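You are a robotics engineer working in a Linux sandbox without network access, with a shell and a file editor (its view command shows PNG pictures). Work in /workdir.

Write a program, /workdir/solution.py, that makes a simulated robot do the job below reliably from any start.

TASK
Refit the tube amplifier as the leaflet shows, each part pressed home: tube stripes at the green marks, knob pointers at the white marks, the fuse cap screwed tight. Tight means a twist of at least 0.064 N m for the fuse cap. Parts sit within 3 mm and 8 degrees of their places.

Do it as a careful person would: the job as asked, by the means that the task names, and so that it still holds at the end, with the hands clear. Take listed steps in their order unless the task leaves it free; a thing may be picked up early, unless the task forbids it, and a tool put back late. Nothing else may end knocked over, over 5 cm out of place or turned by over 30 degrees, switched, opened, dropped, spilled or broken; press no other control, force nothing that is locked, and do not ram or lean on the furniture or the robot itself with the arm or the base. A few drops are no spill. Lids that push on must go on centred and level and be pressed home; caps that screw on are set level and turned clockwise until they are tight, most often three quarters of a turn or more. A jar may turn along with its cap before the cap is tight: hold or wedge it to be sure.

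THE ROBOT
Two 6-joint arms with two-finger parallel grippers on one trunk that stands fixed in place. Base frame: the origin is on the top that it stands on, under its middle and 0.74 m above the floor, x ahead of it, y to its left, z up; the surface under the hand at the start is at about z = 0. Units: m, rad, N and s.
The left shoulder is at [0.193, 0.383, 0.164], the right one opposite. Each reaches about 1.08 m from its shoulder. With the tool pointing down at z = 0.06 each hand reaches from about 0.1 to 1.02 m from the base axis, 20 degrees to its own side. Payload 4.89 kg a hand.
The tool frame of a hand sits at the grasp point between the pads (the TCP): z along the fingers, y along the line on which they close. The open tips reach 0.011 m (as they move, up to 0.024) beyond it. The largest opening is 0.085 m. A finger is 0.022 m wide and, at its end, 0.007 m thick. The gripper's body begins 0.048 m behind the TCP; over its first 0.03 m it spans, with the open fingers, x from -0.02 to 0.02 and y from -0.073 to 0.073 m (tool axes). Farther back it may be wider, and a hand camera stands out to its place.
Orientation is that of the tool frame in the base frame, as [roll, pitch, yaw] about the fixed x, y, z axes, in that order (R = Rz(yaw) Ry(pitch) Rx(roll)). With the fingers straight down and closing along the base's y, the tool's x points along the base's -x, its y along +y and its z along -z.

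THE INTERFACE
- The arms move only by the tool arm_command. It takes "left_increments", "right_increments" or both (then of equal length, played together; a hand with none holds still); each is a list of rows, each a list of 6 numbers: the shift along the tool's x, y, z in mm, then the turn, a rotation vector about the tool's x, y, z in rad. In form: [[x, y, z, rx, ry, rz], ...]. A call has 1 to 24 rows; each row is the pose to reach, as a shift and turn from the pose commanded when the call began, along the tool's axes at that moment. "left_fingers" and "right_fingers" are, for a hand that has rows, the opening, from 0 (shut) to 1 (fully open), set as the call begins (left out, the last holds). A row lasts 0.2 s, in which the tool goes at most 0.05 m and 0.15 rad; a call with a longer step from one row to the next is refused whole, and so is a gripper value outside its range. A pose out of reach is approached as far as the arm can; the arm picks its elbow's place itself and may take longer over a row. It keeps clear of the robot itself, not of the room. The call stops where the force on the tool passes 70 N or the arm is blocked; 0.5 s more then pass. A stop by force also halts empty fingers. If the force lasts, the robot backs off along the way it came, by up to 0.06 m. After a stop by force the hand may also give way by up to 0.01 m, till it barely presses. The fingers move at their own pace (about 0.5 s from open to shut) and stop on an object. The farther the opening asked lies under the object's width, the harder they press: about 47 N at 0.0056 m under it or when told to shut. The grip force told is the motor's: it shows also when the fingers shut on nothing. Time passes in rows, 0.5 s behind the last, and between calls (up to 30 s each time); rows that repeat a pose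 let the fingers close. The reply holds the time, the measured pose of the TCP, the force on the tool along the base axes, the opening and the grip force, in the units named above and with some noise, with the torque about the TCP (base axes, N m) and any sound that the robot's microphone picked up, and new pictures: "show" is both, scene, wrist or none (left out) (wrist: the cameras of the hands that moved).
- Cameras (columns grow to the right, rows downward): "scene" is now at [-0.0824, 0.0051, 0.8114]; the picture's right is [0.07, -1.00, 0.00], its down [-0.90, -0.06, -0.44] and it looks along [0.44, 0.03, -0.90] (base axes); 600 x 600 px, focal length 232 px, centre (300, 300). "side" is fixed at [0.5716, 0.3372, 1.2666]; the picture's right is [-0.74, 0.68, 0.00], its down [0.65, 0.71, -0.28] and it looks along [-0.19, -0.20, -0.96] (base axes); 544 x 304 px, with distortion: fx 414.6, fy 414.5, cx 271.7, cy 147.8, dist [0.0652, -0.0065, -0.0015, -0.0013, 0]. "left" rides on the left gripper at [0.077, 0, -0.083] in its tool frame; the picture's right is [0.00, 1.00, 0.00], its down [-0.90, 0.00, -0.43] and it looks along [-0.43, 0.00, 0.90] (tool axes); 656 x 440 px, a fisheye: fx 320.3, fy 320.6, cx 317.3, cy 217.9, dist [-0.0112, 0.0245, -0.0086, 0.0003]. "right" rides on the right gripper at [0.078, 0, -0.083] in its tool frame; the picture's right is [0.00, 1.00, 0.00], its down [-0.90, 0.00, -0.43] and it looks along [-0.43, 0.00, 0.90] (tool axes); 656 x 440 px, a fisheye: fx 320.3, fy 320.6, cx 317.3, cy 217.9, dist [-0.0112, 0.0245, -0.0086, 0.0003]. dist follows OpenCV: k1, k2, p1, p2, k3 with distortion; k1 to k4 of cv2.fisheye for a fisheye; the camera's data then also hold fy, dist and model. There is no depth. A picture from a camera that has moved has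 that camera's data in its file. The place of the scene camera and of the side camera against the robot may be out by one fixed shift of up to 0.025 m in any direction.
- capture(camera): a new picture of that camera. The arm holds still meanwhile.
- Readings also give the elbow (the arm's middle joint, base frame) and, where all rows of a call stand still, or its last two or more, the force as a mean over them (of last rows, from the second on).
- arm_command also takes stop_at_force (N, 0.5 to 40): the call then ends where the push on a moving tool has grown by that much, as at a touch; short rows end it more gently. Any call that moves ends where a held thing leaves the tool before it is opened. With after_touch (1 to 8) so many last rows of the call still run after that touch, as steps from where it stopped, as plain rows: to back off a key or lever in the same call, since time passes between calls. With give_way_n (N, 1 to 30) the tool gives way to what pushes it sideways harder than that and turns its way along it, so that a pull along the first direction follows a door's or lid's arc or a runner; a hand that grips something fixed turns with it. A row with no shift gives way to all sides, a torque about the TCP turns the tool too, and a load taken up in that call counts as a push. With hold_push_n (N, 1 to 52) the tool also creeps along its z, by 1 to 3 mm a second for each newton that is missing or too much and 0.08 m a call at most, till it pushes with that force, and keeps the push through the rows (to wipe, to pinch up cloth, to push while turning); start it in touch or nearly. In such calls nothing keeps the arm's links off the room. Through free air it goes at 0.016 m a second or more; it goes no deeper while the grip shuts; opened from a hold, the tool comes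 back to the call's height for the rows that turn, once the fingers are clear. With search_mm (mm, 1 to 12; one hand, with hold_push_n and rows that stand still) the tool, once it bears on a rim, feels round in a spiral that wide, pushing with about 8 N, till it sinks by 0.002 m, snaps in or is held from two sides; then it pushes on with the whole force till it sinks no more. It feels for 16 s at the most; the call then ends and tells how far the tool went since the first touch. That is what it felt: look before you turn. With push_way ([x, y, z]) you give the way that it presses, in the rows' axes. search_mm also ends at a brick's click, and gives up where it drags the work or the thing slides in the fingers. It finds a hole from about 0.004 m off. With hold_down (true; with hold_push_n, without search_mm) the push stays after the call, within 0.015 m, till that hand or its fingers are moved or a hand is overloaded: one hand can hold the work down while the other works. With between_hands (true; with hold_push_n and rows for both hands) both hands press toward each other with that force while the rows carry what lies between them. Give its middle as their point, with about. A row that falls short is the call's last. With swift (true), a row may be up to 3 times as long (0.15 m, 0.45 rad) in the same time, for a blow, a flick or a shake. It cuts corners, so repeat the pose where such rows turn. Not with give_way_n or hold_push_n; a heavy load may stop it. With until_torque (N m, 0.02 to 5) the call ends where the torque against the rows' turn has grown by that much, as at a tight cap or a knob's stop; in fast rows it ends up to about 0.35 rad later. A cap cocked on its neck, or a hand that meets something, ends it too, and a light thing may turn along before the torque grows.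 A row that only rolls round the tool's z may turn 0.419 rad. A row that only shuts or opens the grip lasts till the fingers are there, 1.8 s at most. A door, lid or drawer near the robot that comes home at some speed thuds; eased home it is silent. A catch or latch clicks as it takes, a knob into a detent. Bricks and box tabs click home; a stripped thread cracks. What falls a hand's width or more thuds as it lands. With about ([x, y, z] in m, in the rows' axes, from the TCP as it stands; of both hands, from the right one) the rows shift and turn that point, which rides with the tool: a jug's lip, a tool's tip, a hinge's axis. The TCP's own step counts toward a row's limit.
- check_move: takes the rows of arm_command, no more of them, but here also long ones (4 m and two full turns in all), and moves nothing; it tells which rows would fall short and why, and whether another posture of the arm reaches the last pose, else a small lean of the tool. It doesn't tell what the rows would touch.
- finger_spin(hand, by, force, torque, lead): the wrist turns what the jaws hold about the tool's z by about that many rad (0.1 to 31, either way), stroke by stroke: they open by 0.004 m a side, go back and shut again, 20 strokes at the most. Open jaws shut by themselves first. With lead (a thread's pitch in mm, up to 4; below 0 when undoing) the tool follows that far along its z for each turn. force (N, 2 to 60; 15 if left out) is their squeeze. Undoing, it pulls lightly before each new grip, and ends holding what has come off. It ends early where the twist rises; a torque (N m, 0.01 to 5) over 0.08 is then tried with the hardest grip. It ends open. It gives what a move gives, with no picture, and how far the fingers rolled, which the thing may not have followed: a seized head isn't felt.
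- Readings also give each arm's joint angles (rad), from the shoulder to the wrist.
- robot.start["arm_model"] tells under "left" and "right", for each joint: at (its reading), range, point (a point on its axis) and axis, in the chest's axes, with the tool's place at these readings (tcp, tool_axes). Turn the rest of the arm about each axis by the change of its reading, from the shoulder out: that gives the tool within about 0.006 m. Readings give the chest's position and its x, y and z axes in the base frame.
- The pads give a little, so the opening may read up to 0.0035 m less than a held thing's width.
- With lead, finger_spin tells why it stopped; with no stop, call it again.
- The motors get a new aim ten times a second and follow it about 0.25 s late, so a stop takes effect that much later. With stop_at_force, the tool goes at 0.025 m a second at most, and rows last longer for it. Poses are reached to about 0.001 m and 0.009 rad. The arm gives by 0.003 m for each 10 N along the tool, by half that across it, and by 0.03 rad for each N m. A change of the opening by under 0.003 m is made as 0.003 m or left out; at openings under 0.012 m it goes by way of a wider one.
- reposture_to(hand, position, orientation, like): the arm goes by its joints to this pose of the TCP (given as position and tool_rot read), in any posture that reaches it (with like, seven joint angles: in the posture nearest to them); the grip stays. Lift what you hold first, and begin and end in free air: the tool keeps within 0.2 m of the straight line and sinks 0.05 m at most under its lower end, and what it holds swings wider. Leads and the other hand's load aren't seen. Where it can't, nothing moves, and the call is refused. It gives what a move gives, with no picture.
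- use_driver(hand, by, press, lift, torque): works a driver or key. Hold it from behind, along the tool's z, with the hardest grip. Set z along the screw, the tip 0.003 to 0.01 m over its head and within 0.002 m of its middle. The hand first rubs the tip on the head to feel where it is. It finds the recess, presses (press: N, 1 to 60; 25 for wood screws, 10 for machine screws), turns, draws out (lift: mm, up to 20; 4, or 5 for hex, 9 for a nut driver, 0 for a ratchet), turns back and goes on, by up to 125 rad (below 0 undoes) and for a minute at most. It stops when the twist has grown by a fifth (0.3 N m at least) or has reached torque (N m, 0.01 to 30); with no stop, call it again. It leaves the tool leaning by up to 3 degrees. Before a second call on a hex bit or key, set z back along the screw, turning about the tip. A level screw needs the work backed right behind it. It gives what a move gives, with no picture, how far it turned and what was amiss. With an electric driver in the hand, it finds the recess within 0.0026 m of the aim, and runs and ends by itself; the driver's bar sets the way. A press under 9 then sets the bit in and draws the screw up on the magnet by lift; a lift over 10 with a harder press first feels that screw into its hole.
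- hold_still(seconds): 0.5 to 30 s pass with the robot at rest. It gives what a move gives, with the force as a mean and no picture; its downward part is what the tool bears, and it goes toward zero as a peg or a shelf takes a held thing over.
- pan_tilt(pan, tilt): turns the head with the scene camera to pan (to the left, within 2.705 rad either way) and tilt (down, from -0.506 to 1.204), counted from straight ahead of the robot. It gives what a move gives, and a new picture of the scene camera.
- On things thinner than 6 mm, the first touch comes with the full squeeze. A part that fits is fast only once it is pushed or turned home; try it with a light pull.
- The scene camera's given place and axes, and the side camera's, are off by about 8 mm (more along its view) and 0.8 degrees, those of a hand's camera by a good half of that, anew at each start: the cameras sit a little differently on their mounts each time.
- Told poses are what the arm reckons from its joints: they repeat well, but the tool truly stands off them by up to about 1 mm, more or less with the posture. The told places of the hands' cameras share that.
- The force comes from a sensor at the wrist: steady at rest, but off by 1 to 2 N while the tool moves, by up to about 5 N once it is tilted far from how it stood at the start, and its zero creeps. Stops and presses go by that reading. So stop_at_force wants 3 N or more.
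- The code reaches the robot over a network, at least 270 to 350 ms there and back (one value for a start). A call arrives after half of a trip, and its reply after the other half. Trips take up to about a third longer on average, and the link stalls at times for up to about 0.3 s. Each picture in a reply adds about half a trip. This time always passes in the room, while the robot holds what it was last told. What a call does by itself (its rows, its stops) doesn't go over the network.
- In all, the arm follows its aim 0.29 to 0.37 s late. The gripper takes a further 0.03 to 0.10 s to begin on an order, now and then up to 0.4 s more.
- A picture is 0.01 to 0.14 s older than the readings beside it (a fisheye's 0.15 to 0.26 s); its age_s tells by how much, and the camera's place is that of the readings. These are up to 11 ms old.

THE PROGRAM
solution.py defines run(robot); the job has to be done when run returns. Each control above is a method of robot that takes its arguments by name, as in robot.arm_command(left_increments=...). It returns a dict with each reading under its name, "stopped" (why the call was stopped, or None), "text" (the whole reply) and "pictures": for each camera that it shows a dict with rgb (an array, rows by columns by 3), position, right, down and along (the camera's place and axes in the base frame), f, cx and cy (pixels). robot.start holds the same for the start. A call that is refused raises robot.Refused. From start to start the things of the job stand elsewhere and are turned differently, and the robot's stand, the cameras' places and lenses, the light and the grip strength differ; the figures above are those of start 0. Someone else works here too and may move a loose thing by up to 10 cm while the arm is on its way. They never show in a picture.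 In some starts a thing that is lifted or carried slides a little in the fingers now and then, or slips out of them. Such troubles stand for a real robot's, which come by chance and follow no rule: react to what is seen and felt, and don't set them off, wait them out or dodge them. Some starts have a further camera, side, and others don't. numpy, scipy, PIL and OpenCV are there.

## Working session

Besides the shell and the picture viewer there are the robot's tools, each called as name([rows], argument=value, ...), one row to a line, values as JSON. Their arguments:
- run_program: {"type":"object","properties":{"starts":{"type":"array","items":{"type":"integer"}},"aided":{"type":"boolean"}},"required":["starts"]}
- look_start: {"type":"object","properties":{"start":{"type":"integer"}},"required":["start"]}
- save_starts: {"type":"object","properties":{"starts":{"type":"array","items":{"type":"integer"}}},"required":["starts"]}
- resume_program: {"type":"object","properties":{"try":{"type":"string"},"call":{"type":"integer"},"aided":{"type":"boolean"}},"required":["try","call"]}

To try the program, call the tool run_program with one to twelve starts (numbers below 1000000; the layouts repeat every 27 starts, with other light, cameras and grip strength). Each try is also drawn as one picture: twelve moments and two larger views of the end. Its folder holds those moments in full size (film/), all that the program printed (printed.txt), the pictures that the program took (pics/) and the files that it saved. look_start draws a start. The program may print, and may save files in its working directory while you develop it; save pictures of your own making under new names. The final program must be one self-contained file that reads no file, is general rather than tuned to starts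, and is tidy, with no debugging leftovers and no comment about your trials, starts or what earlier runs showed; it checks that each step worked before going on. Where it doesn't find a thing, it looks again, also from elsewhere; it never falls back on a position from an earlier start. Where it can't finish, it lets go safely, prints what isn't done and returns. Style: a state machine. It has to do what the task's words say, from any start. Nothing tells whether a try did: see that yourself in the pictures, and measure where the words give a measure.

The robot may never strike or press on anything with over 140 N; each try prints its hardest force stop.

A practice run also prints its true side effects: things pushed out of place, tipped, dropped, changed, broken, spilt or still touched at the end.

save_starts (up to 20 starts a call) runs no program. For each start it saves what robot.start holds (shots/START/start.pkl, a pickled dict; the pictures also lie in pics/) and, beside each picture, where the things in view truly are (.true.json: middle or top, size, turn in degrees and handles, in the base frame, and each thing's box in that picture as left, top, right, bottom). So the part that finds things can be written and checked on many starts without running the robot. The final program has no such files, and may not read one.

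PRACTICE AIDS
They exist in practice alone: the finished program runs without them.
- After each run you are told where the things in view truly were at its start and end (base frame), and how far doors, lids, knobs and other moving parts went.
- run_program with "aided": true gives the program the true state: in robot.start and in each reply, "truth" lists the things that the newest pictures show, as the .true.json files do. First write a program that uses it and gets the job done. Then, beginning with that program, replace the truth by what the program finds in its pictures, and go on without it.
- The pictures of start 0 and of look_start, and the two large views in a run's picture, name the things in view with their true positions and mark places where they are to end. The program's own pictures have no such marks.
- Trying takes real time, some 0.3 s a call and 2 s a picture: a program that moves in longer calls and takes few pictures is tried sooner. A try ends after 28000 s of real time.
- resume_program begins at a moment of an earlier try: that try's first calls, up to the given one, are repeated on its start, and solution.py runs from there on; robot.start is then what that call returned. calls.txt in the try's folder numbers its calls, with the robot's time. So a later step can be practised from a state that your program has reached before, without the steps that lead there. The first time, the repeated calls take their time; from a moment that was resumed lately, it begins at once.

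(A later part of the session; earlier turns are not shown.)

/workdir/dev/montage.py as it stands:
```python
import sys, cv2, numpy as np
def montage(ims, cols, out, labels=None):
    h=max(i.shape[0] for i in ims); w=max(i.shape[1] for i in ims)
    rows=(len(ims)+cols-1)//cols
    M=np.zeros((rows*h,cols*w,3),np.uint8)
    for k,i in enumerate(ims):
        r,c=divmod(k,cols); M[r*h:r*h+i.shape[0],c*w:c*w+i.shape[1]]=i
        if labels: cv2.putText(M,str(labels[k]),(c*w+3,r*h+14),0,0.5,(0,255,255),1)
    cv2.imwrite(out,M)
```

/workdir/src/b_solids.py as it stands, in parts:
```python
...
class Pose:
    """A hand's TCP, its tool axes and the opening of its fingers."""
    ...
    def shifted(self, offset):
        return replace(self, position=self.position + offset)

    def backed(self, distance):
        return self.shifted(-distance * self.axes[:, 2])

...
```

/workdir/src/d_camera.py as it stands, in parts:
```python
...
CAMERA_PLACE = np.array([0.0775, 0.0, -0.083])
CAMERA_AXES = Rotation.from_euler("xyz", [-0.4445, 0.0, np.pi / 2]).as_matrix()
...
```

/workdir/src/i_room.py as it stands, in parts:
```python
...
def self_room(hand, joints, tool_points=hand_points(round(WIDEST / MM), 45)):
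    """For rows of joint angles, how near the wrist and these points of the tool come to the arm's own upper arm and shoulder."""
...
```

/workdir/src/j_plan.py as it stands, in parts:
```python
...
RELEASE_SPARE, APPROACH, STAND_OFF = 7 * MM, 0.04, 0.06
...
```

run_program(starts=[122,133,134,112,117,119,128,131,113,125])

```text
start 122: the program ran to its end; ended at 2006 s after 855 calls; force stops 0; side effects: valve shield3 is still touched; picture: runs/028_start122/film.png
truly, at the start (base frame, m): brown based tube middle [0.495, 0.414, 0.02], turned -23.0 degrees; blue capacitor middle [0.39, -0.417, 0.015], turned -170.0 degrees; blue capacitor middle [0.453, -0.181, 0.015], turned -7.0 degrees; black based tube middle [0.386, 0.511, 0.015], turned 97.0 degrees; black based tube middle [0.521, 0.198, 0.015], turned -36.0 degrees; black based tube middle [0.306, 0.396, 0.055], turned -57.0 degrees; black based tube middle [0.243, 0.465, 0.055], turned -107.0 degrees; red based tube middle [0.308, 0.462, 0.042], turned -67.0 degrees; shield can middle [0.629, -0.231, 0.019], turned 131.0 degrees; red based tube middle [0.26, 0.255, 0.014], turned 81.0 degrees; shield can middle [0.532, -0.353, 0.019], turned 147.0 degrees; red based tube middle [0.24, 0.399, 0.042], turned -84.0 degrees; shield can middle [0.196, -0.382, 0.019], turned -134.0 degrees; pointer knob middle [0.136, -0.168, 0.01], turned 36.0 degrees; pointer knob middle [0.256, -0.215, 0.01], turned -78.0 degrees; pointer knob middle [0.169, -0.277, 0.01], turned 114.0 degrees
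truly, at the end (base frame, m): cartridge fuse middle [0.238, 0.333, 0.02], turned -92.0 degrees; brown based tube middle [0.422, 0.05, 0.116], turned -88.0 degrees; blue capacitor middle [0.428, 0.108, 0.086], turned 50.0 degrees; blue capacitor middle [0.428, -0.008, 0.086], turned -50.0 degrees; black based tube middle [0.354, -0.066, 0.106], turned -89.0 degrees; black based tube middle [0.354, 0.166, 0.106], turned -89.0 degrees; black based tube middle [0.354, 0.098, 0.106], turned -91.0 degrees; black based tube middle [0.354, 0.002, 0.106], turned -89.0 degrees; red based tube middle [0.304, 0.132, 0.093], turned -91.0 degrees; shield can middle [0.304, 0.132, 0.097], turned 0.0 degrees; red based tube middle [0.304, -0.032, 0.093], turned -89.0 degrees; shield can middle [0.304, 0.05, 0.097], turned 0.0 degrees; red based tube middle [0.304, 0.05, 0.093], turned -90.0 degrees; shield can middle [0.207, -0.457, 0.032], turned 43.0 degrees; pointer knob middle [0.136, -0.168, 0.01], turned 36.0 degrees; pointer knob middle [0.256, -0.215, 0.01], turned -78.0 degrees
ack: the right arm fell short of [ 0.196 -0.444  0.064].
Setback: the right arm fell short of [ 0.196 -0.444  0.064].
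Setback: the right arm fell short of [ 0.196 -0.444  0.064].
Setback: the right arm fell short of [ 0.196 -0.444  0.064].
Setback: the right arm fell short of [ 0.196 -0.444  0.064].
Setback: the right arm fell short of [ 0.196 -0.444  0.064].
Setback: the right arm fell short of [ 0.196 -0.444  0.064].
Setback: the right arm fell short of [ 0.196 -0.444  0.064].
Setback: the right arm fell short of [ 0.196 -0.444  0.064].
Setback: the right arm fell short of [ 0.196 -0.444  0.064].
Setback: the right arm fell short of [ 0.196 -0.444  0.064].
Setback: the right arm fell short of [ 0.196 -0.444  0.064].
Setback: the right arm fell short of [ 0.196 -0.444  0.064].
Setback: the right arm fell short of [ 0.196 -0.444  0.064].
Setback: the right arm fell short of [ 0.196 -0.444  0.064].
Setback: the right arm fell short of [ 0.196 -0.444  0.064].
Setback: the right arm fell short of [ 0.196 -0.444  0.064].
Setback: the right arm fell short of [ 0.196 -0.444  0.064].
Setback: the right arm fell short of [ 0.196 -0.444  0.064].
Setback: the right arm fell short of [ 0.196 -0.444  0.064].
Setback: the right arm fell short of [ 0.196 -0.444  0.064].
Setback: the right arm fell short of [ 0.196 -0.444  0.064].
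Setback: the right arm fell short of [ 0.196 -0.444  0.064].
Setback: the right arm fell short of [ 0.196 -0.444  0.064].
Setback: the right arm fell short of [ 0.196 -0.444  0.064].
Setback: the right arm fell short of [ 0.196 -0.444  0.064].
Setback: the right arm fell short of [ 0.196 -0.444  0.064].
Setback: the right arm fell short of [ 0.196 -0.444  0.064].
Setback: the right arm fell short of [ 0.196 -0.444  0.064].
Setback: the right arm fell short of [ 0.196 -0.444  0.064].
Setback: the right arm fell short of [ 0.196 -0.444  0.064].
Setback: the right arm fell short of [ 0.196 -0.444  0.064].
Setback: the right arm fell short of [ 0.196 -0.444  0.064].
Setback: the right arm fell short of [ 0.196 -0.444  0.064].
Setback: the right arm fell short of [ 0.196 -0.444  0.064].
Setback: the right arm fell short of [ 0.196 -0.444  0.064].
Setback: the right arm fell short of [ 0.196 -0.444  0.064].
Setback: the right arm fell short of [ 0.196 -0.444  0.064].
Setback: the right arm fell short of [ 0.196 -0.444  0.064].
Setback: the right arm fell short of [ 0.196 -0.444  0.064].
Not fitted: shield can, fuse, fuse cap, knob, knob, knob, knob.

start 133: the program ran to its end; ended at 2963 s after 1091 calls; force stops 0; side effects: none; picture: runs/028_start133/film.png
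truly, at the start (base frame, m): cartridge fuse middle [0.184, 0.199, 0.02], turned -90.0 degrees; brown based tube middle [0.316, 0.265, 0.065], turned -70.0 degrees; blue capacitor middle [0.436, -0.266, 0.015], turned -101.0 degrees; blue capacitor middle [0.404, -0.544, 0.015], turned -178.0 degrees; black based tube middle [0.461, 0.257, 0.015], turned -143.0 degrees; black based tube middle [0.412, 0.135, 0.015], turned 173.0 degrees; black based tube middle [0.25, 0.265, 0.055], turned -55.0 degrees; black based tube middle [-0.008, 0.258, 0.015], turned 112.0 degrees; red based tube middle [0.25, 0.331, 0.042], turned -65.0 degrees; shield can middle [0.427, -0.08, 0.019], turned 106.0 degrees; red based tube middle [0.25, 0.199, 0.042], turned -125.0 degrees; shield can middle [0.267, -0.46, 0.019], turned 155.0 degrees; red based tube middle [0.184, 0.265, 0.042], turned -82.0 degrees; shield can middle [0.51, -0.408, 0.019], turned 96.0 degrees; pointer knob middle [0.083, -0.087, 0.01], turned 82.0 degrees; pointer knob middle [0.019, -0.291, 0.01], turned -157.0 degrees
truly, at the end (base frame, m): brown based tube middle [0.322, -0.05, 0.116], turned -90.0 degrees; blue capacitor middle [0.328, 0.008, 0.086], turned 50.0 degrees; blue capacitor middle [0.328, -0.108, 0.086], turned -173.0 degrees; black based tube middle [0.254, 0.066, 0.106], turned -90.0 degrees; black based tube middle [0.254, -0.002, 0.106], turned -90.0 degrees; black based tube middle [0.254, -0.166, 0.106], turned -90.0 degrees; black based tube middle [0.254, -0.098, 0.106], turned -89.0 degrees; red based tube middle [0.204, -0.132, 0.093], turned -90.0 degrees; shield can middle [0.204, 0.032, 0.097], turned 1.0 degrees; red based tube middle [0.204, 0.032, 0.093], turned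 -90.0 degrees; shield can middle [0.204, -0.132, 0.097], turned 0.0 degrees; red based tube middle [0.204, -0.05, 0.093], turned -90.0 degrees; shield can middle [0.204, -0.05, 0.097], turned 0.0 degrees; pointer knob middle [0.156, 0.074, 0.069], turned -90.0 degrees; pointer knob middle [0.156, -0.174, 0.069], turned -89.0 degrees; pointer knob middle [0.156, -0.091, 0.069], turned -89.0 degrees
A brown tube is fitted.
A capacitor is fitted.
Setback: the right hand touched something on its way.
A capacitor is fitted.
A black tube is fitted.
A black tube is fitted.
Setback: the right arm fell short of [-0.011  0.262  0.095].
Setback: the right arm fell short of [-0.015  0.255  0.066].
Setback: the black tube slipped out of the left hand.
A black tube is fitted.
A black tube is fitted.
A red tube is fitted.
A red tube is fitted.
A red tube is fitted.
A shield can is fitted.
A shield can is fitted.
A shield can is fitted.
A fuse is fitted.
The fuse cap takes a twist of 0.13 N m after 707 degrees.
A fuse cap is fitted.
A knob is fitted.
A knob is fitted.
A knob is fitted.
A knob is fitted.
The amplifier is refitted.

start 134: the program ran to its end; ended at 2643 s after 1030 calls; force stops 0; side effects: none; picture: runs/028_start134/film.png
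truly, at the start (base frame, m): cartridge fuse middle [0.199, 0.363, 0.02], turned -109.0 degrees; brown based tube middle [0.423, 0.372, 0.021], turned -63.0 degrees; blue capacitor middle [0.529, -0.087, 0.015], turned -9.0 degrees; blue capacitor middle [0.618, -0.236, 0.015], turned -170.0 degrees; black based tube middle [0.366, 0.445, 0.055], turned -139.0 degrees; black based tube middle [0.512, 0.268, 0.015], turned 165.0 degrees; black based tube middle [0.282, 0.404, 0.055], turned -74.0 degrees; black based tube middle [0.241, 0.488, 0.055], turned -124.0 degrees; red based tube middle [0.304, 0.466, 0.042], turned -84.0 degrees; shield can middle [0.162, -0.038, 0.019], turned 95.0 degrees; red based tube middle [0.371, 0.245, 0.014], turned 54.0 degrees; shield can middle [0.477, -0.201, 0.019], turned 6.0 degrees; red based tube middle [0.22, 0.425, 0.042], turned -101.0 degrees; shield can middle [0.517, -0.285, 0.019], turned 174.0 degrees; pointer knob middle [0.293, -0.282, 0.01], turned -145.0 degrees; pointer knob middle [0.099, -0.176, 0.01], turned 21.0 degrees
truly, at the end (base frame, m): brown based tube middle [0.422, 0.05, 0.116], turned -90.0 degrees; blue capacitor middle [0.428, -0.008, 0.086], turned -31.0 degrees; blue capacitor middle [0.428, 0.108, 0.087], turned 51.0 degrees; black based tube middle [0.354, 0.098, 0.106], turned -94.0 degrees; black based tube middle [0.354, 0.166, 0.106], turned -90.0 degrees; black based tube middle [0.354, 0.002, 0.106], turned -92.0 degrees; black based tube middle [0.354, -0.066, 0.106], turned -90.0 degrees; red based tube middle [0.304, -0.032, 0.093], turned -91.0 degrees; shield can middle [0.304, 0.05, 0.097], turned 0.0 degrees; red based tube middle [0.304, 0.05, 0.093], turned -90.0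 degrees; shield can middle [0.304, -0.032, 0.097], turned 0.0 degrees; red based tube middle [0.304, 0.132, 0.093], turned -90.0 degrees; shield can middle [0.304, 0.132, 0.097], turned 0.0 degrees; pointer knob middle [0.256, 0.009, 0.069], turned -90.0 degrees; pointer knob middle [0.256, 0.091, 0.069], turned -89.0 degrees; pointer knob middle [0.256, -0.074, 0.069], turned -90.0 degrees
A brown tube is fitted.
A capacitor is fitted.
A capacitor is fitted.
A black tube is fitted.
A black tube is fitted.
A black tube is fitted.
A black tube is fitted.
A red tube is fitted.
A red tube is fitted.
A red tube is fitted.
A shield can is fitted.
A shield can is fitted.
A shield can is fitted.
A fuse is fitted.
The fuse cap takes a twist of 0.25 N m after 720 degrees.
A fuse cap is fitted.
A knob is fitted.
A knob is fitted.
A knob is fitted.
A knob is fitted.
The amplifier is refitted.

start 112: the program ran to its end; ended at 2310 s after 926 calls; force stops 0; side effects: none; picture: runs/028_start112/film.png
truly, at the start (base frame, m): cartridge fuse middle [0.265, 0.343, 0.02], turned -88.0 degrees; brown based tube middle [0.395, 0.414, 0.065], turned -68.0 degrees; blue capacitor middle [0.05, -0.245, 0.015], turned -73.0 degrees; blue capacitor middle [0.399, -0.364, 0.015], turned 32.0 degrees; black based tube middle [0.583, 0.414, 0.015], turned 149.0 degrees; black based tube middle [0.511, 0.301, 0.015], turned 64.0 degrees; black based tube middle [0.329, 0.412, 0.055], turned -53.0 degrees; black based tube middle [0.209, 0.466, 0.015], turned 173.0 degrees; red based tube middle [0.326, 0.478, 0.042], turned -63.0 degrees; shield can middle [0.109, -0.013, 0.019], turned -108.0 degrees; red based tube middle [0.303, 0.254, 0.014], turned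 -86.0 degrees; shield can middle [0.41, -0.184, 0.019], turned 161.0 degrees; red based tube middle [0.263, 0.409, 0.042], turned -80.0 degrees; shield can middle [0.54, -0.19, 0.019], turned -87.0 degrees; pointer knob middle [0.122, -0.121, 0.01], turned 78.0 degrees; pointer knob middle [0.212, -0.245, 0.01], turned -172.0 degrees
truly, at the end (base frame, m): brown based tube middle [0.422, 0.05, 0.116], turned -91.0 degrees; blue capacitor middle [0.428, -0.008, 0.086], turned -50.0 degrees; blue capacitor middle [0.428, 0.108, 0.087], turned 50.0 degrees; black based tube middle [0.354, 0.166, 0.106], turned -90.0 degrees; black based tube middle [0.354, 0.098, 0.106], turned -90.0 degrees; black based tube middle [0.354, 0.002, 0.106], turned -90.0 degrees; black based tube middle [0.354, -0.066, 0.106], turned -90.0 degrees; red based tube middle [0.304, 0.05, 0.093], turned -90.0 degrees; shield can middle [0.304, -0.032, 0.097], turned -1.0 degrees; red based tube middle [0.304, 0.132, 0.093], turned -90.0 degrees; shield can middle [0.304, 0.132, 0.097], turned 1.0 degrees; red based tube middle [0.304, -0.032, 0.093], turned -90.0 degrees; shield can middle [0.304, 0.05, 0.097], turned 0.0 degrees; pointer knob middle [0.256, 0.174, 0.069], turned -90.0 degrees; pointer knob middle [0.256, 0.091, 0.069], turned -91.0 degrees; pointer knob middle [0.256, -0.074, 0.069], turned -90.0 degrees
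A brown tube is fitted.
A capacitor is fitted.
A capacitor is fitted.
A black tube is fitted.
A black tube is fitted.
A black tube is fitted.
A black tube is fitted.
A red tube is fitted.
A red tube is fitted.
A red tube is fitted.
A shield can is fitted.
A shield can is fitted.
A shield can is fitted.
A fuse is fitted.
The fuse cap takes a twist of 0.35 N m after 720 degrees.
A fuse cap is fitted.
A knob is fitted.
A knob is fitted.
A knob is fitted.
A knob is fitted.
The amplifier is refitted.

start 117: the program ran to its end; ended at 1976 s after 809 calls; force stops 0; side effects: none; picture: runs/028_start117/film.png
truly, at the start (base frame, m): cartridge fuse middle [0.284, 0.299, 0.02], turned -90.0 degrees; brown based tube middle [0.563, 0.393, 0.02], turned -123.0 degrees; blue capacitor middle [0.42, -0.182, 0.015], turned -35.0 degrees; blue capacitor middle [0.478, -0.271, 0.015], turned -123.0 degrees; black based tube middle [0.472, 0.547, 0.015], turned -161.0 degrees; black based tube middle [0.474, 0.292, 0.015], turned 155.0 degrees; black based tube middle [0.35, 0.365, 0.055], turned -55.0 degrees; black based tube middle [0.284, 0.431, 0.055], turned -105.0 degrees; red based tube middle [0.337, 0.496, 0.014], turned 84.0 degrees; shield can middle [0.078, -0.24, 0.019], turned 29.0 degrees; red based tube middle [0.35, 0.299, 0.042], turned -125.0 degrees; shield can middle [0.468, -0.46, 0.019], turned 36.0 degrees; red based tube middle [0.284, 0.365, 0.042], turned -82.0 degrees; shield can middle [0.646, -0.204, 0.019], turned 40.0 degrees; pointer knob middle [0.188, -0.092, 0.01], turned 165.0 degrees; pointer knob middle [0.25, -0.315, 0.01], turned 178.0 degrees
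truly, at the end (base frame, m): brown based tube middle [0.422, 0.05, 0.116], turned -91.0 degrees; blue capacitor middle [0.428, -0.009, 0.086], turned -50.0 degrees; blue capacitor middle [0.428, 0.108, 0.086], turned 49.0 degrees; black based tube middle [0.354, 0.166, 0.106], turned -90.0 degrees; black based tube middle [0.354, -0.066, 0.106], turned -89.0 degrees; black based tube middle [0.354, 0.098, 0.106], turned -90.0 degrees; black based tube middle [0.354, 0.002, 0.106], turned -90.0 degrees; red based tube middle [0.304, -0.032, 0.093], turned -89.0 degrees; shield can middle [0.304, 0.132, 0.097], turned 0.0 degrees; red based tube middle [0.304, 0.132, 0.093], turned -90.0 degrees; shield can middle [0.304, 0.05, 0.097], turned 0.0 degrees; red based tube middle [0.304, 0.05, 0.093], turned -92.0 degrees; shield can middle [0.304, -0.032, 0.097], turned 0.0 degrees; pointer knob middle [0.256, 0.009, 0.069], turned -91.0 degrees; pointer knob middle [0.256, -0.074, 0.069], turned -89.0 degrees; pointer knob middle [0.256, 0.091, 0.069], turned -90.0 degrees
A brown tube is fitted.
A capacitor is fitted.
A capacitor is fitted.
A black tube is fitted.
A black tube is fitted.
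A black tube is fitted.
A black tube is fitted.
A red tube is fitted.
A red tube is fitted.
A red tube is fitted.
A shield can is fitted.
A shield can is fitted.
A shield can is fitted.
A fuse is fitted.
The fuse cap takes a twist of 0.35 N m after 720 degrees.
A fuse cap is fitted.
A knob is fitted.
A knob is fitted.
A knob is fitted.
A knob is fitted.
The amplifier is refitted.

start 119: the program ran to its end; ended at 2275 s after 881 calls; force stops 0; side effects: none; picture: runs/028_start119/film.png
truly, at the start (base frame, m): cartridge fuse middle [0.284, 0.299, 0.02], turned -90.0 degrees; brown based tube middle [0.519, 0.346, 0.02], turned 129.0 degrees; blue capacitor middle [0.408, -0.253, 0.015], turned 71.0 degrees; blue capacitor middle [0.564, -0.256, 0.015], turned 64.0 degrees; black based tube middle [0.56, 0.491, 0.015], turned -141.0 degrees; black based tube middle [0.466, 0.244, 0.016], turned -78.0 degrees; black based tube middle [0.35, 0.365, 0.055], turned -55.0 degrees; black based tube middle [0.239, 0.511, 0.015], turned 97.0 degrees; red based tube middle [0.446, 0.55, 0.014], turned 134.0 degrees; shield can middle [0.112, -0.202, 0.019], turned 163.0 degrees; red based tube middle [0.397, 0.244, 0.033], turned 140.0 degrees; shield can middle [0.536, -0.059, 0.019], turned -160.0 degrees; red based tube middle [0.284, 0.365, 0.042], turned -82.0 degrees; shield can middle [0.49, -0.365, 0.019], turned -77.0 degrees; pointer knob middle [0.189, -0.108, 0.01], turned -82.0 degrees; pointer knob middle [0.205, -0.23, 0.01], turned 24.0 degrees
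truly, at the end (base frame, m): brown based tube middle [0.422, 0.05, 0.116], turned -91.0 degrees; blue capacitor middle [0.428, -0.008, 0.086], turned 178.0 degrees; blue capacitor middle [0.428, 0.108, 0.086], turned 49.0 degrees; black based tube middle [0.354, 0.166, 0.106], turned -91.0 degrees; black based tube middle [0.354, 0.098, 0.106], turned -89.0 degrees; black based tube middle [0.353, -0.066, 0.106], turned -90.0 degrees; black based tube middle [0.354, 0.002, 0.106], turned -89.0 degrees; red based tube middle [0.304, 0.132, 0.093], turned -90.0 degrees; shield can middle [0.304, -0.032, 0.097], turned 0.0 degrees; red based tube middle [0.304, 0.05, 0.093], turned -92.0 degrees; shield can middle [0.304, 0.132, 0.097], turned 0.0 degrees; red based tube middle [0.304, -0.032, 0.093], turned -90.0 degrees; shield can middle [0.304, 0.05, 0.097], turned 0.0 degrees; pointer knob middle [0.256, 0.174, 0.069], turned -91.0 degrees; pointer knob middle [0.256, 0.091, 0.069], turned -91.0 degrees; pointer knob middle [0.256, 0.009, 0.069], turned -90.0 degrees
A brown tube is fitted.
A capacitor is fitted.
A capacitor is fitted.
A black tube is fitted.
A black tube is fitted.
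A black tube is fitted.
A black tube is fitted.
A red tube is fitted.
A red tube is fitted.
A red tube is fitted.
A shield can is fitted.
A shield can is fitted.
A shield can is fitted.
A fuse is fitted.
The fuse cap takes a twist of 0.30 N m after 720 degrees.
A fuse cap is fitted.
A knob is fitted.
A knob is fitted.
A knob is fitted.
A knob is fitted.
The amplifier is refitted.

start 128: the program ran to its end; ended at 2448 s after 965 calls; force stops 0; side effects: none; picture: runs/028_start128/film.png
truly, at the start (base frame, m): cartridge fuse middle [0.341, 0.174, 0.02], turned -84.0 degrees; brown based tube middle [0.466, 0.253, 0.065], turned -64.0 degrees; blue capacitor middle [0.478, -0.515, 0.015], turned 6.0 degrees; blue capacitor middle [0.089, -0.285, 0.015], turned 0.0 degrees; black based tube middle [0.46, 0.319, 0.055], turned -114.0 degrees; black based tube middle [0.473, 0.187, 0.055], turned -72.0 degrees; black based tube middle [0.401, 0.247, 0.055], turned -49.0 degrees; black based tube middle [0.213, 0.364, 0.015], turned -28.0 degrees; red based tube middle [0.318, 0.415, 0.014], turned -104.0 degrees; shield can middle [0.054, -0.165, 0.019], turned -130.0 degrees; red based tube middle [0.407, 0.181, 0.042], turned -119.0 degrees; shield can middle [0.274, -0.284, 0.019], turned 168.0 degrees; red based tube middle [0.13, 0.093, 0.014], turned -92.0 degrees; shield can middle [0.453, -0.383, 0.019], turned -68.0 degrees; pointer knob middle [0.195, -0.24, 0.01], turned -109.0 degrees; pointer knob middle [0.19, -0.366, 0.01], turned -107.0 degrees
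truly, at the end (base frame, m): brown based tube middle [0.422, -0.05, 0.116], turned -89.0 degrees; blue capacitor middle [0.428, 0.008, 0.087], turned 50.0 degrees; blue capacitor middle [0.428, -0.108, 0.086], turned -62.0 degrees; black based tube middle [0.354, -0.098, 0.106], turned -91.0 degrees; black based tube middle [0.354, -0.002, 0.106], turned -91.0 degrees; black based tube middle [0.354, -0.166, 0.106], turned -90.0 degrees; black based tube middle [0.354, 0.066, 0.106], turned -90.0 degrees; red based tube middle [0.304, 0.032, 0.093], turned -90.0 degrees; shield can middle [0.304, -0.132, 0.097], turned 169.0 degrees; red based tube middle [0.304, -0.132, 0.093], turned -90.0 degrees; shield can middle [0.304, -0.05, 0.097], turned 0.0 degrees; red based tube middle [0.304, -0.05, 0.093], turned -90.0 degrees; shield can middle [0.304, 0.032, 0.097], turned 0.0 degrees; pointer knob middle [0.256, 0.074, 0.069], turned -91.0 degrees; pointer knob middle [0.256, -0.174, 0.069], turned -90.0 degrees; pointer knob middle [0.256, -0.091, 0.069], turned -89.0 degrees
A brown tube is fitted.
A capacitor is fitted.
Setback: the left arm fell short of [ 0.111 -0.285  0.029].
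A capacitor is fitted.
A black tube is fitted.
A black tube is fitted.
A black tube is fitted.
A black tube is fitted.
A red tube is fitted.
A red tube is fitted.
A red tube is fitted.
Setback: the shield can slipped out of the right hand.
A shield can is fitted.
A shield can is fitted.
Setback: the shield can slipped out of the right hand.
A shield can is fitted.
A fuse is fitted.
The fuse cap takes a twist of 0.30 N m after 720 degrees.
A fuse cap is fitted.
A knob is fitted.
A knob is fitted.
A knob is fitted.
A knob is fitted.
The amplifier is refitted.

start 131: the program ran to its end; ended at 2060 s after 803 calls; force stops 0; side effects: none; picture: runs/028_start131/film.png
truly, at the start (base frame, m): cartridge fuse middle [0.284, 0.249, 0.02], turned -90.0 degrees; brown based tube middle [0.416, 0.315, 0.065], turned -70.0 degrees; blue capacitor middle [0.326, -0.226, 0.015], turned 122.0 degrees; blue capacitor middle [0.486, -0.363, 0.015], turned -170.0 degrees; black based tube middle [0.549, 0.312, 0.015], turned 0.0 degrees; black based tube middle [0.416, 0.249, 0.055], turned -78.0 degrees; black based tube middle [0.35, 0.315, 0.055], turned -55.0 degrees; black based tube middle [0.261, 0.459, 0.015], turned -105.0 degrees; red based tube middle [0.35, 0.381, 0.042], turned -65.0 degrees; shield can middle [0.556, -0.442, 0.019], turned -166.0 degrees; red based tube middle [0.348, 0.195, 0.014], turned -103.0 degrees; shield can middle [0.504, -0.171, 0.019], turned 90.0 degrees; red based tube middle [0.14, 0.251, 0.014], turned -29.0 degrees; shield can middle [0.391, -0.32, 0.019], turned 95.0 degrees; pointer knob middle [0.049, -0.186, 0.01], turned -1.0 degrees; pointer knob middle [0.148, -0.228, 0.01], turned -66.0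 degrees
truly, at the end (base frame, m): brown based tube middle [0.422, 0.0, 0.116], turned -89.0 degrees; blue capacitor middle [0.428, -0.058, 0.087], turned -51.0 degrees; blue capacitor middle [0.428, 0.058, 0.087], turned 51.0 degrees; black based tube middle [0.354, 0.116, 0.106], turned -91.0 degrees; black based tube middle [0.354, -0.048, 0.106], turned -90.0 degrees; black based tube middle [0.354, -0.116, 0.106], turned -90.0 degrees; black based tube middle [0.354, 0.048, 0.106], turned -90.0 degrees; red based tube middle [0.304, 0.0, 0.093], turned -91.0 degrees; shield can middle [0.304, -0.082, 0.097], turned -1.0 degrees; red based tube middle [0.304, -0.082, 0.093], turned -90.0 degrees; shield can middle [0.304, 0.082, 0.097], turned 0.0 degrees; shield can middle [0.304, 0.0, 0.097], turned 0.0 degrees; pointer knob middle [0.256, -0.041, 0.069], turned -90.0 degrees; pointer knob middle [0.256, 0.041, 0.069], turned -89.0 degrees; pointer knob middle [0.256, -0.124, 0.069], turned -90.0 degrees; pointer knob middle [0.256, 0.124, 0.069], turned -89.0 degrees
A brown tube is fitted.
A capacitor is fitted.
A capacitor is fitted.
A black tube is fitted.
A black tube is fitted.
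A black tube is fitted.
A black tube is fitted.
A red tube is fitted.
A red tube is fitted.
A red tube is fitted.
A shield can is fitted.
A shield can is fitted.
A shield can is fitted.
A fuse is fitted.
The fuse cap takes a twist of 0.12 N m after 733 degrees.
A fuse cap is fitted.
A knob is fitted.
A knob is fitted.
A knob is fitted.
A knob is fitted.
The amplifier is refitted.

start 113: the program ran to its end; ended at 2142 s after 831 calls; force stops 0; side effects: none; picture: runs/028_start113/film.png
truly, at the start (base frame, m): cartridge fuse middle [0.244, 0.283, 0.02], turned -85.0 degrees; brown based tube middle [0.37, 0.359, 0.065], turned -65.0 degrees; blue capacitor middle [0.405, -0.183, 0.015], turned 109.0 degrees; blue capacitor middle [0.645, -0.235, 0.015], turned 101.0 degrees; black based tube middle [0.49, 0.446, 0.015], turned -19.0 degrees; black based tube middle [0.376, 0.293, 0.055], turned -73.0 degrees; black based tube middle [0.305, 0.354, 0.055], turned -50.0 degrees; black based tube middle [0.268, 0.526, 0.015], turned 122.0 degrees; red based tube middle [0.379, 0.544, 0.014], turned 42.0 degrees; shield can middle [0.519, -0.284, 0.019], turned -140.0 degrees; red based tube middle [0.31, 0.288, 0.042], turned -120.0 degrees; shield can middle [0.558, -0.206, 0.019], turned 177.0 degrees; red based tube middle [0.239, 0.349, 0.042], turned -77.0 degrees; shield can middle [0.491, -0.422, 0.019], turned -24.0 degrees; pointer knob middle [0.201, -0.035, 0.01], turned 85.0 degrees; pointer knob middle [0.341, -0.186, 0.01], turned 168.0 degrees
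truly, at the end (base frame, m): brown based tube middle [0.422, 0.05, 0.116], turned -93.0 degrees; blue capacitor middle [0.428, -0.008, 0.086], turned -51.0 degrees; blue capacitor middle [0.428, 0.108, 0.086], turned 49.0 degrees; black based tube middle [0.354, 0.166, 0.106], turned -90.0 degrees; black based tube middle [0.354, -0.066, 0.106], turned -90.0 degrees; black based tube middle [0.354, 0.002, 0.106], turned -93.0 degrees; black based tube middle [0.354, 0.098, 0.106], turned -90.0 degrees; red based tube middle [0.304, 0.132, 0.093], turned -91.0 degrees; shield can middle [0.304, 0.05, 0.097], turned -120.0 degrees; red based tube middle [0.304, 0.05, 0.093], turned -91.0 degrees; shield can middle [0.304, -0.032, 0.097], turned 0.0 degrees; red based tube middle [0.304, -0.032, 0.093], turned -90.0 degrees; shield can middle [0.304, 0.132, 0.097], turned 0.0 degrees; pointer knob middle [0.256, 0.091, 0.069], turned -89.0 degrees; pointer knob middle [0.256, 0.174, 0.069], turned -90.0 degrees; pointer knob middle [0.256, -0.074, 0.069], turned -90.0 degrees
A brown tube is fitted.
A capacitor is fitted.
A capacitor is fitted.
A black tube is fitted.
A black tube is fitted.
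A black tube is fitted.
A black tube is fitted.
A red tube is fitted.
A red tube is fitted.
A red tube is fitted.
A shield can is fitted.
A shield can is fitted.
A shield can is fitted.
A fuse is fitted.
The fuse cap takes a twist of 0.42 N m after 720 degrees.
A fuse cap is fitted.
A knob is fitted.
A knob is fitted.
A knob is fitted.
A knob is fitted.
The amplifier is refitted.

start 125: the program ran to its end; ended at 1918 s after 763 calls; force stops 0; side effects: none; picture: runs/028_start125/film.png
truly, at the start (base frame, m): cartridge fuse middle [0.277, 0.243, 0.02], turned -90.0 degrees; brown based tube middle [0.409, 0.308, 0.065], turned -70.0 degrees; blue capacitor middle [0.136, -0.209, 0.015], turned -125.0 degrees; blue capacitor middle [0.577, -0.321, 0.015], turned -101.0 degrees; black based tube middle [0.502, 0.392, 0.015], turned -154.0 degrees; black based tube middle [0.564, 0.247, 0.015], turned -114.0 degrees; black based tube middle [0.343, 0.309, 0.055], turned -55.0 degrees; black based tube middle [0.266, 0.479, 0.015], turned 15.0 degrees; red based tube middle [0.343, 0.375, 0.042], turned -65.0 degrees; shield can middle [0.517, 0.024, 0.019], turned -121.0 degrees; red based tube middle [0.343, 0.243, 0.042], turned -125.0 degrees; shield can middle [0.463, -0.354, 0.019], turned -9.0 degrees; red based tube middle [0.277, 0.309, 0.042], turned -82.0 degrees; shield can middle [0.446, -0.457, 0.019], turned 139.0 degrees; pointer knob middle [0.161, -0.138, 0.01], turned -62.0 degrees; pointer knob middle [0.312, -0.357, 0.01], turned -98.0 degrees
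truly, at the end (base frame, m): brown based tube middle [0.422, 0.0, 0.116], turned -90.0 degrees; blue capacitor middle [0.428, 0.058, 0.086], turned 50.0 degrees; blue capacitor middle [0.428, -0.058, 0.086], turned -49.0 degrees; black based tube middle [0.354, 0.116, 0.106], turned -90.0 degrees; black based tube middle [0.354, 0.048, 0.106], turned -91.0 degrees; black based tube middle [0.354, -0.116, 0.106], turned -90.0 degrees; black based tube middle [0.354, -0.048, 0.106], turned -90.0 degrees; red based tube middle [0.304, -0.082, 0.093], turned -91.0 degrees; shield can middle [0.304, -0.082, 0.097], turned 0.0 degrees; red based tube middle [0.304, 0.0, 0.093], turned -91.0 degrees; shield can middle [0.304, 0.0, 0.097], turned 0.0 degrees; red based tube middle [0.304, 0.082, 0.093], turned -90.0 degrees; shield can middle [0.304, 0.082, 0.097], turned -1.0 degrees; pointer knob middle [0.256, 0.041, 0.069], turned -90.0 degrees; pointer knob middle [0.256, -0.124, 0.069], turned -89.0 degrees; pointer knob middle [0.256, 0.124, 0.069], turned -90.0 degrees
A brown tube is fitted.
A capacitor is fitted.
A capacitor is fitted.
A black tube is fitted.
A black tube is fitted.
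A black tube is fitted.
A black tube is fitted.
A red tube is fitted.
A red tube is fitted.
A red tube is fitted.
A shield can is fitted.
A shield can is fitted.
A shield can is fitted.
A fuse is fitted.
The fuse cap takes a twist of 0.48 N m after 733 degrees.
A fuse cap is fitted.
A knob is fitted.
A knob is fitted.
A knob is fitted.
A knob is fitted.
The amplifier is refitted.
```

```bash
cd /workdir; pkill -f MemAvailable; sort -k3 -n /tmp/mem.log | head -2; uniq -c runs/028_start122/printed.txt; tail -32 runs/028_start122/calls.txt; ls runs/028_start122/pics | sort -n | tail -16; for d in runs/028_*; do echo "$d $(stat -c %y $d/printed.txt | cut -c12-19) $(tail -1 $d/calls.txt | cut -c1-20)"; done
```

```text
bash: line 150: setsid: command not found
      1 A brown tube is fitted.
      2 A capacitor is fitted.
      4 A black tube is fitted.
      3 A red tube is fitted.
      2 A shield can is fitted.
      1 Setback: the right arm fell short of [ 0.196 -0.444  0.051].
      1 Setback: the right arm fell short of [ 0.196 -0.444  0.06 ].
      1 Setback: the right arm fell short of [ 0.196 -0.444  0.062].
     52 Setback: the right arm fell short of [ 0.196 -0.444  0.063].
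     74 Setback: the right arm fell short of [ 0.196 -0.444  0.064].
      1 Not fitted: shield can, fuse, fuse cap, knob, knob, knob, knob.
824 1967.1 s arm_command
825 1968.3 s arm_command
826 1969.5 s arm_command
827 1970.7 s arm_command
828 1971.9 s arm_command
829 1973.1 s arm_command
830 1974.3 s arm_command
831 1975.5 s arm_command
832 1976.7 s arm_command
833 1978.0 s arm_command
834 1979.2 s arm_command
835 1980.4 s arm_command
836 1981.6 s arm_command
837 1982.8 s arm_command
838 1984.0 s arm_command
839 1985.2 s arm_command
840 1986.5 s arm_command
841 1987.7 s arm_command
842 1988.9 s arm_command
843 1990.1 s arm_command
844 1991.3 s arm_command
845 1992.5 s arm_command
846 1993.8 s arm_command
847 1995.0 s arm_command
848 1996.2 s arm_command
849 1997.4 s arm_command
850 1998.7 s arm_command
851 1999.9 s arm_command
852 2001.3 s arm_command
853 2002.8 s arm_command
854 2004.3 s arm_command
855 2005.5 s arm_command
768_left.json
768_left.png
770_left.json
770_left.png
772_left.json
772_left.png
774_left.json
774_left.png
776_left.json
776_left.png
779_left.json
779_left.png
783_right.json
783_right.png
787_right.json
787_right.png
runs/028_start112 01:50:29 926 2309.7 s arm_com
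runs/028_start113 01:40:32 831 2141.7 s arm_com
runs/028_start117 01:36:45 809 1975.4 s arm_com
runs/028_start119 01:48:57 881 2274.7 s arm_com
runs/028_start122 01:33:05 855 2005.5 s arm_com
runs/028_start125 01:31:07 763 1918.0 s arm_com
runs/028_start128 01:52:26 965 2447.8 s arm_com
runs/028_start131 01:36:30 803 2059.7 s arm_com
runs/028_start133 02:29:31 1091 2963.0 s arm_co
runs/028_start134 02:11:54 1030 2643.1 s arm_co
```

View /workdir/runs/028_start122/film.png

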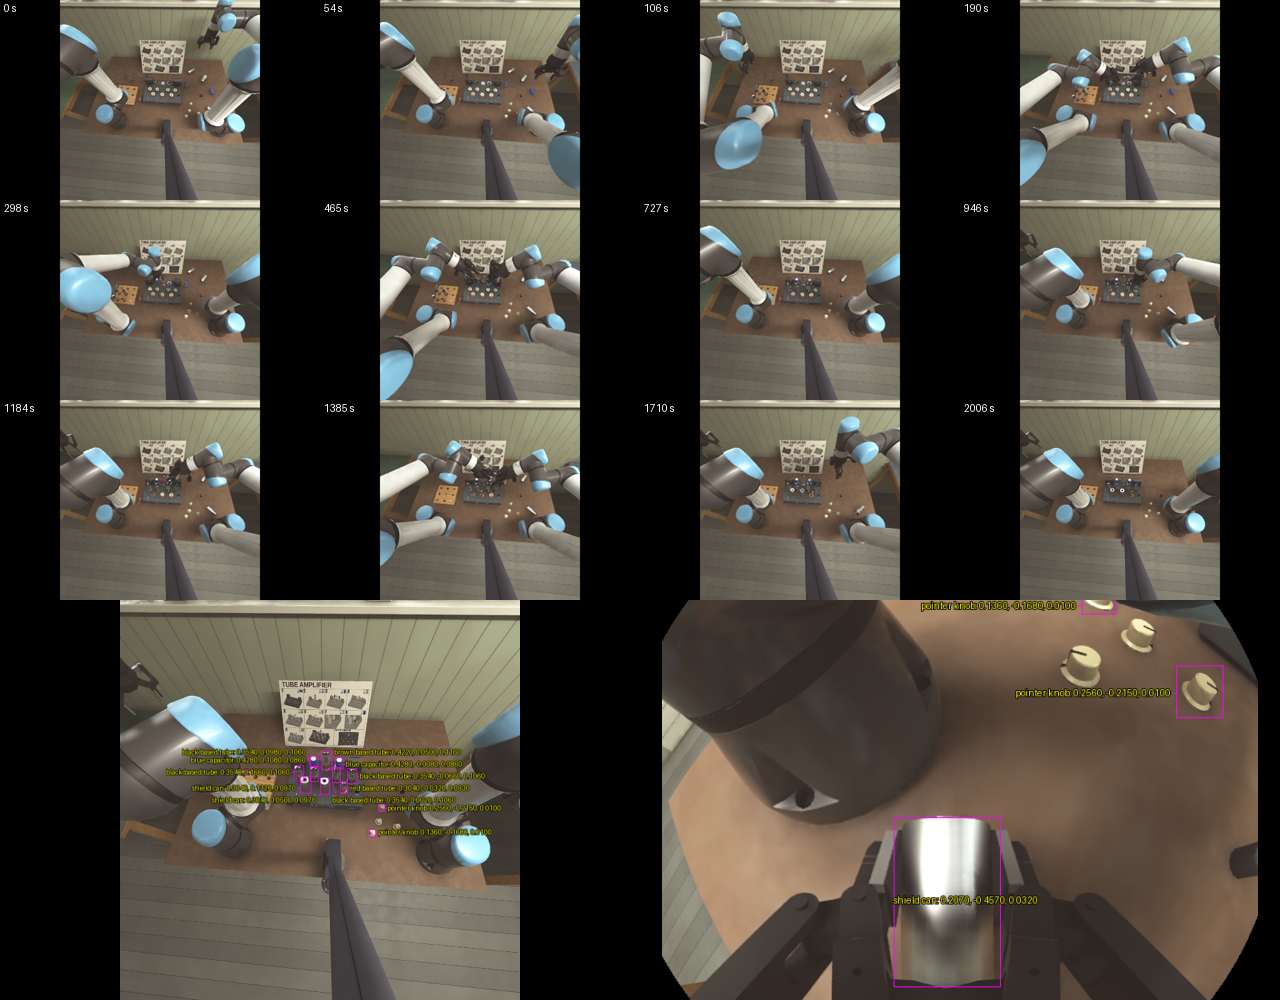

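```bash
cd /workdir/dev; export OMP_NUM_THREADS=1 OPENBLAS_NUM_THREADS=1; sed -n 700,735p ../runs/028_start122/calls.txt | tr '\n' ';'; cat > t84.py <<'E'
from lib import *
np.set_printoptions(precision=3,suppress=True,linewidth=200)
for f in ('779_left','783_right','787_right'):
    p=json.load(open(f'/workdir/runs/028_start122/pics/{f}.json')); h=f.split('_')[1]
    u,_,vt=np.linalg.svd(np.array([p['right'],p['down'],p['along']]).T); A=u@vt@CAMERA_AXES.T
    P=Pose(h,np.array(p['position'])-A@CAMERA_PLACE,A); print(f,P.position,Rotation.from_matrix(A).as_euler('xyz'),A[:,2],P.joints,self_room(h,P.joints))
G=P.backed(-APPROACH); print('grip',G.position,G.joints,self_room(h,G.joints))
for dz in (0.01,0.02,0.03,0.04,0.05,0.08,0.12):
    q=G.shifted(dz*Z); print(dz,q.joints,None if q.joints is None else self_room(h,q.joints))
E
python t84.py
```

```text
700 1771.0 s arm_command;701 1771.3 s capture;702 1775.5 s arm_command;703 1775.8 s capture;704 1778.5 s arm_command;705 1781.7 s arm_command;706 1782.0 s capture;707 1787.7 s arm_command;708 1788.0 s capture;709 1791.6 s arm_command;710 1791.9 s capture;711 1796.1 s arm_command;712 1796.4 s capture;713 1799.1 s arm_command;714 1799.4 s capture;715 1803.2 s arm_command;716 1803.5 s capture;717 1821.0 s arm_command;718 1826.5 s arm_command;719 1828.2 s arm_command;720 1828.5 s capture;721 1837.6 s arm_command;722 1840.0 s arm_command;723 1842.0 s arm_command;724 1842.3 s capture;725 1845.8 s arm_command;726 1847.4 s arm_command;727 1848.6 s arm_command;728 1849.8 s arm_command;729 1851.0 s arm_command;730 1852.3 s arm_command;731 1853.5 s arm_command;732 1854.8 s arm_command;733 1856.0 s arm_command;734 1857.2 s arm_command;735 1858.4 s arm_command;779_left [0.404 0.495 0.313] [-3.139 -0.2   -2.121] [-0.102 -0.171 -0.98 ] [-0.66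  -0.306  1.877  1.385  1.498  0.354] [0.237]
783_right [ 0.24  -0.492  0.126] [ 3.138  0.3   -0.831] [-0.202  0.216 -0.955] [-1.039 -0.61   2.51   1.607  1.635  2.942] [0.064]
787_right [ 0.219 -0.462  0.059] [-2.968 -0.779  2.2  ] [-0.546  0.458 -0.701] [-0.903 -0.087  2.483  1.613  1.717  0.028] [0.046]
grip [ 0.197 -0.443  0.031] [-0.925 -0.078  2.588  1.73   1.732  0.012] [0.014]
0.01 [-0.925 -0.113  2.576  1.682  1.732  0.012] [0.014]
0.02 [-0.925 -0.146  2.562  1.635  1.732  0.012] [0.014]
0.03 [-0.925 -0.177  2.548  1.59   1.732  0.012] [0.016]
0.04 [-0.925 -0.207  2.533  1.546  1.732  0.012] [0.02]
0.05 [-0.925 -0.234  2.517  1.503  1.732  0.012] [0.024]
0.08 [-0.925 -0.305  2.466  1.381  1.732  0.012] [0.031]
0.12 [-0.925 -0.376  2.39   1.234  1.732  0.012] [0.015]
```

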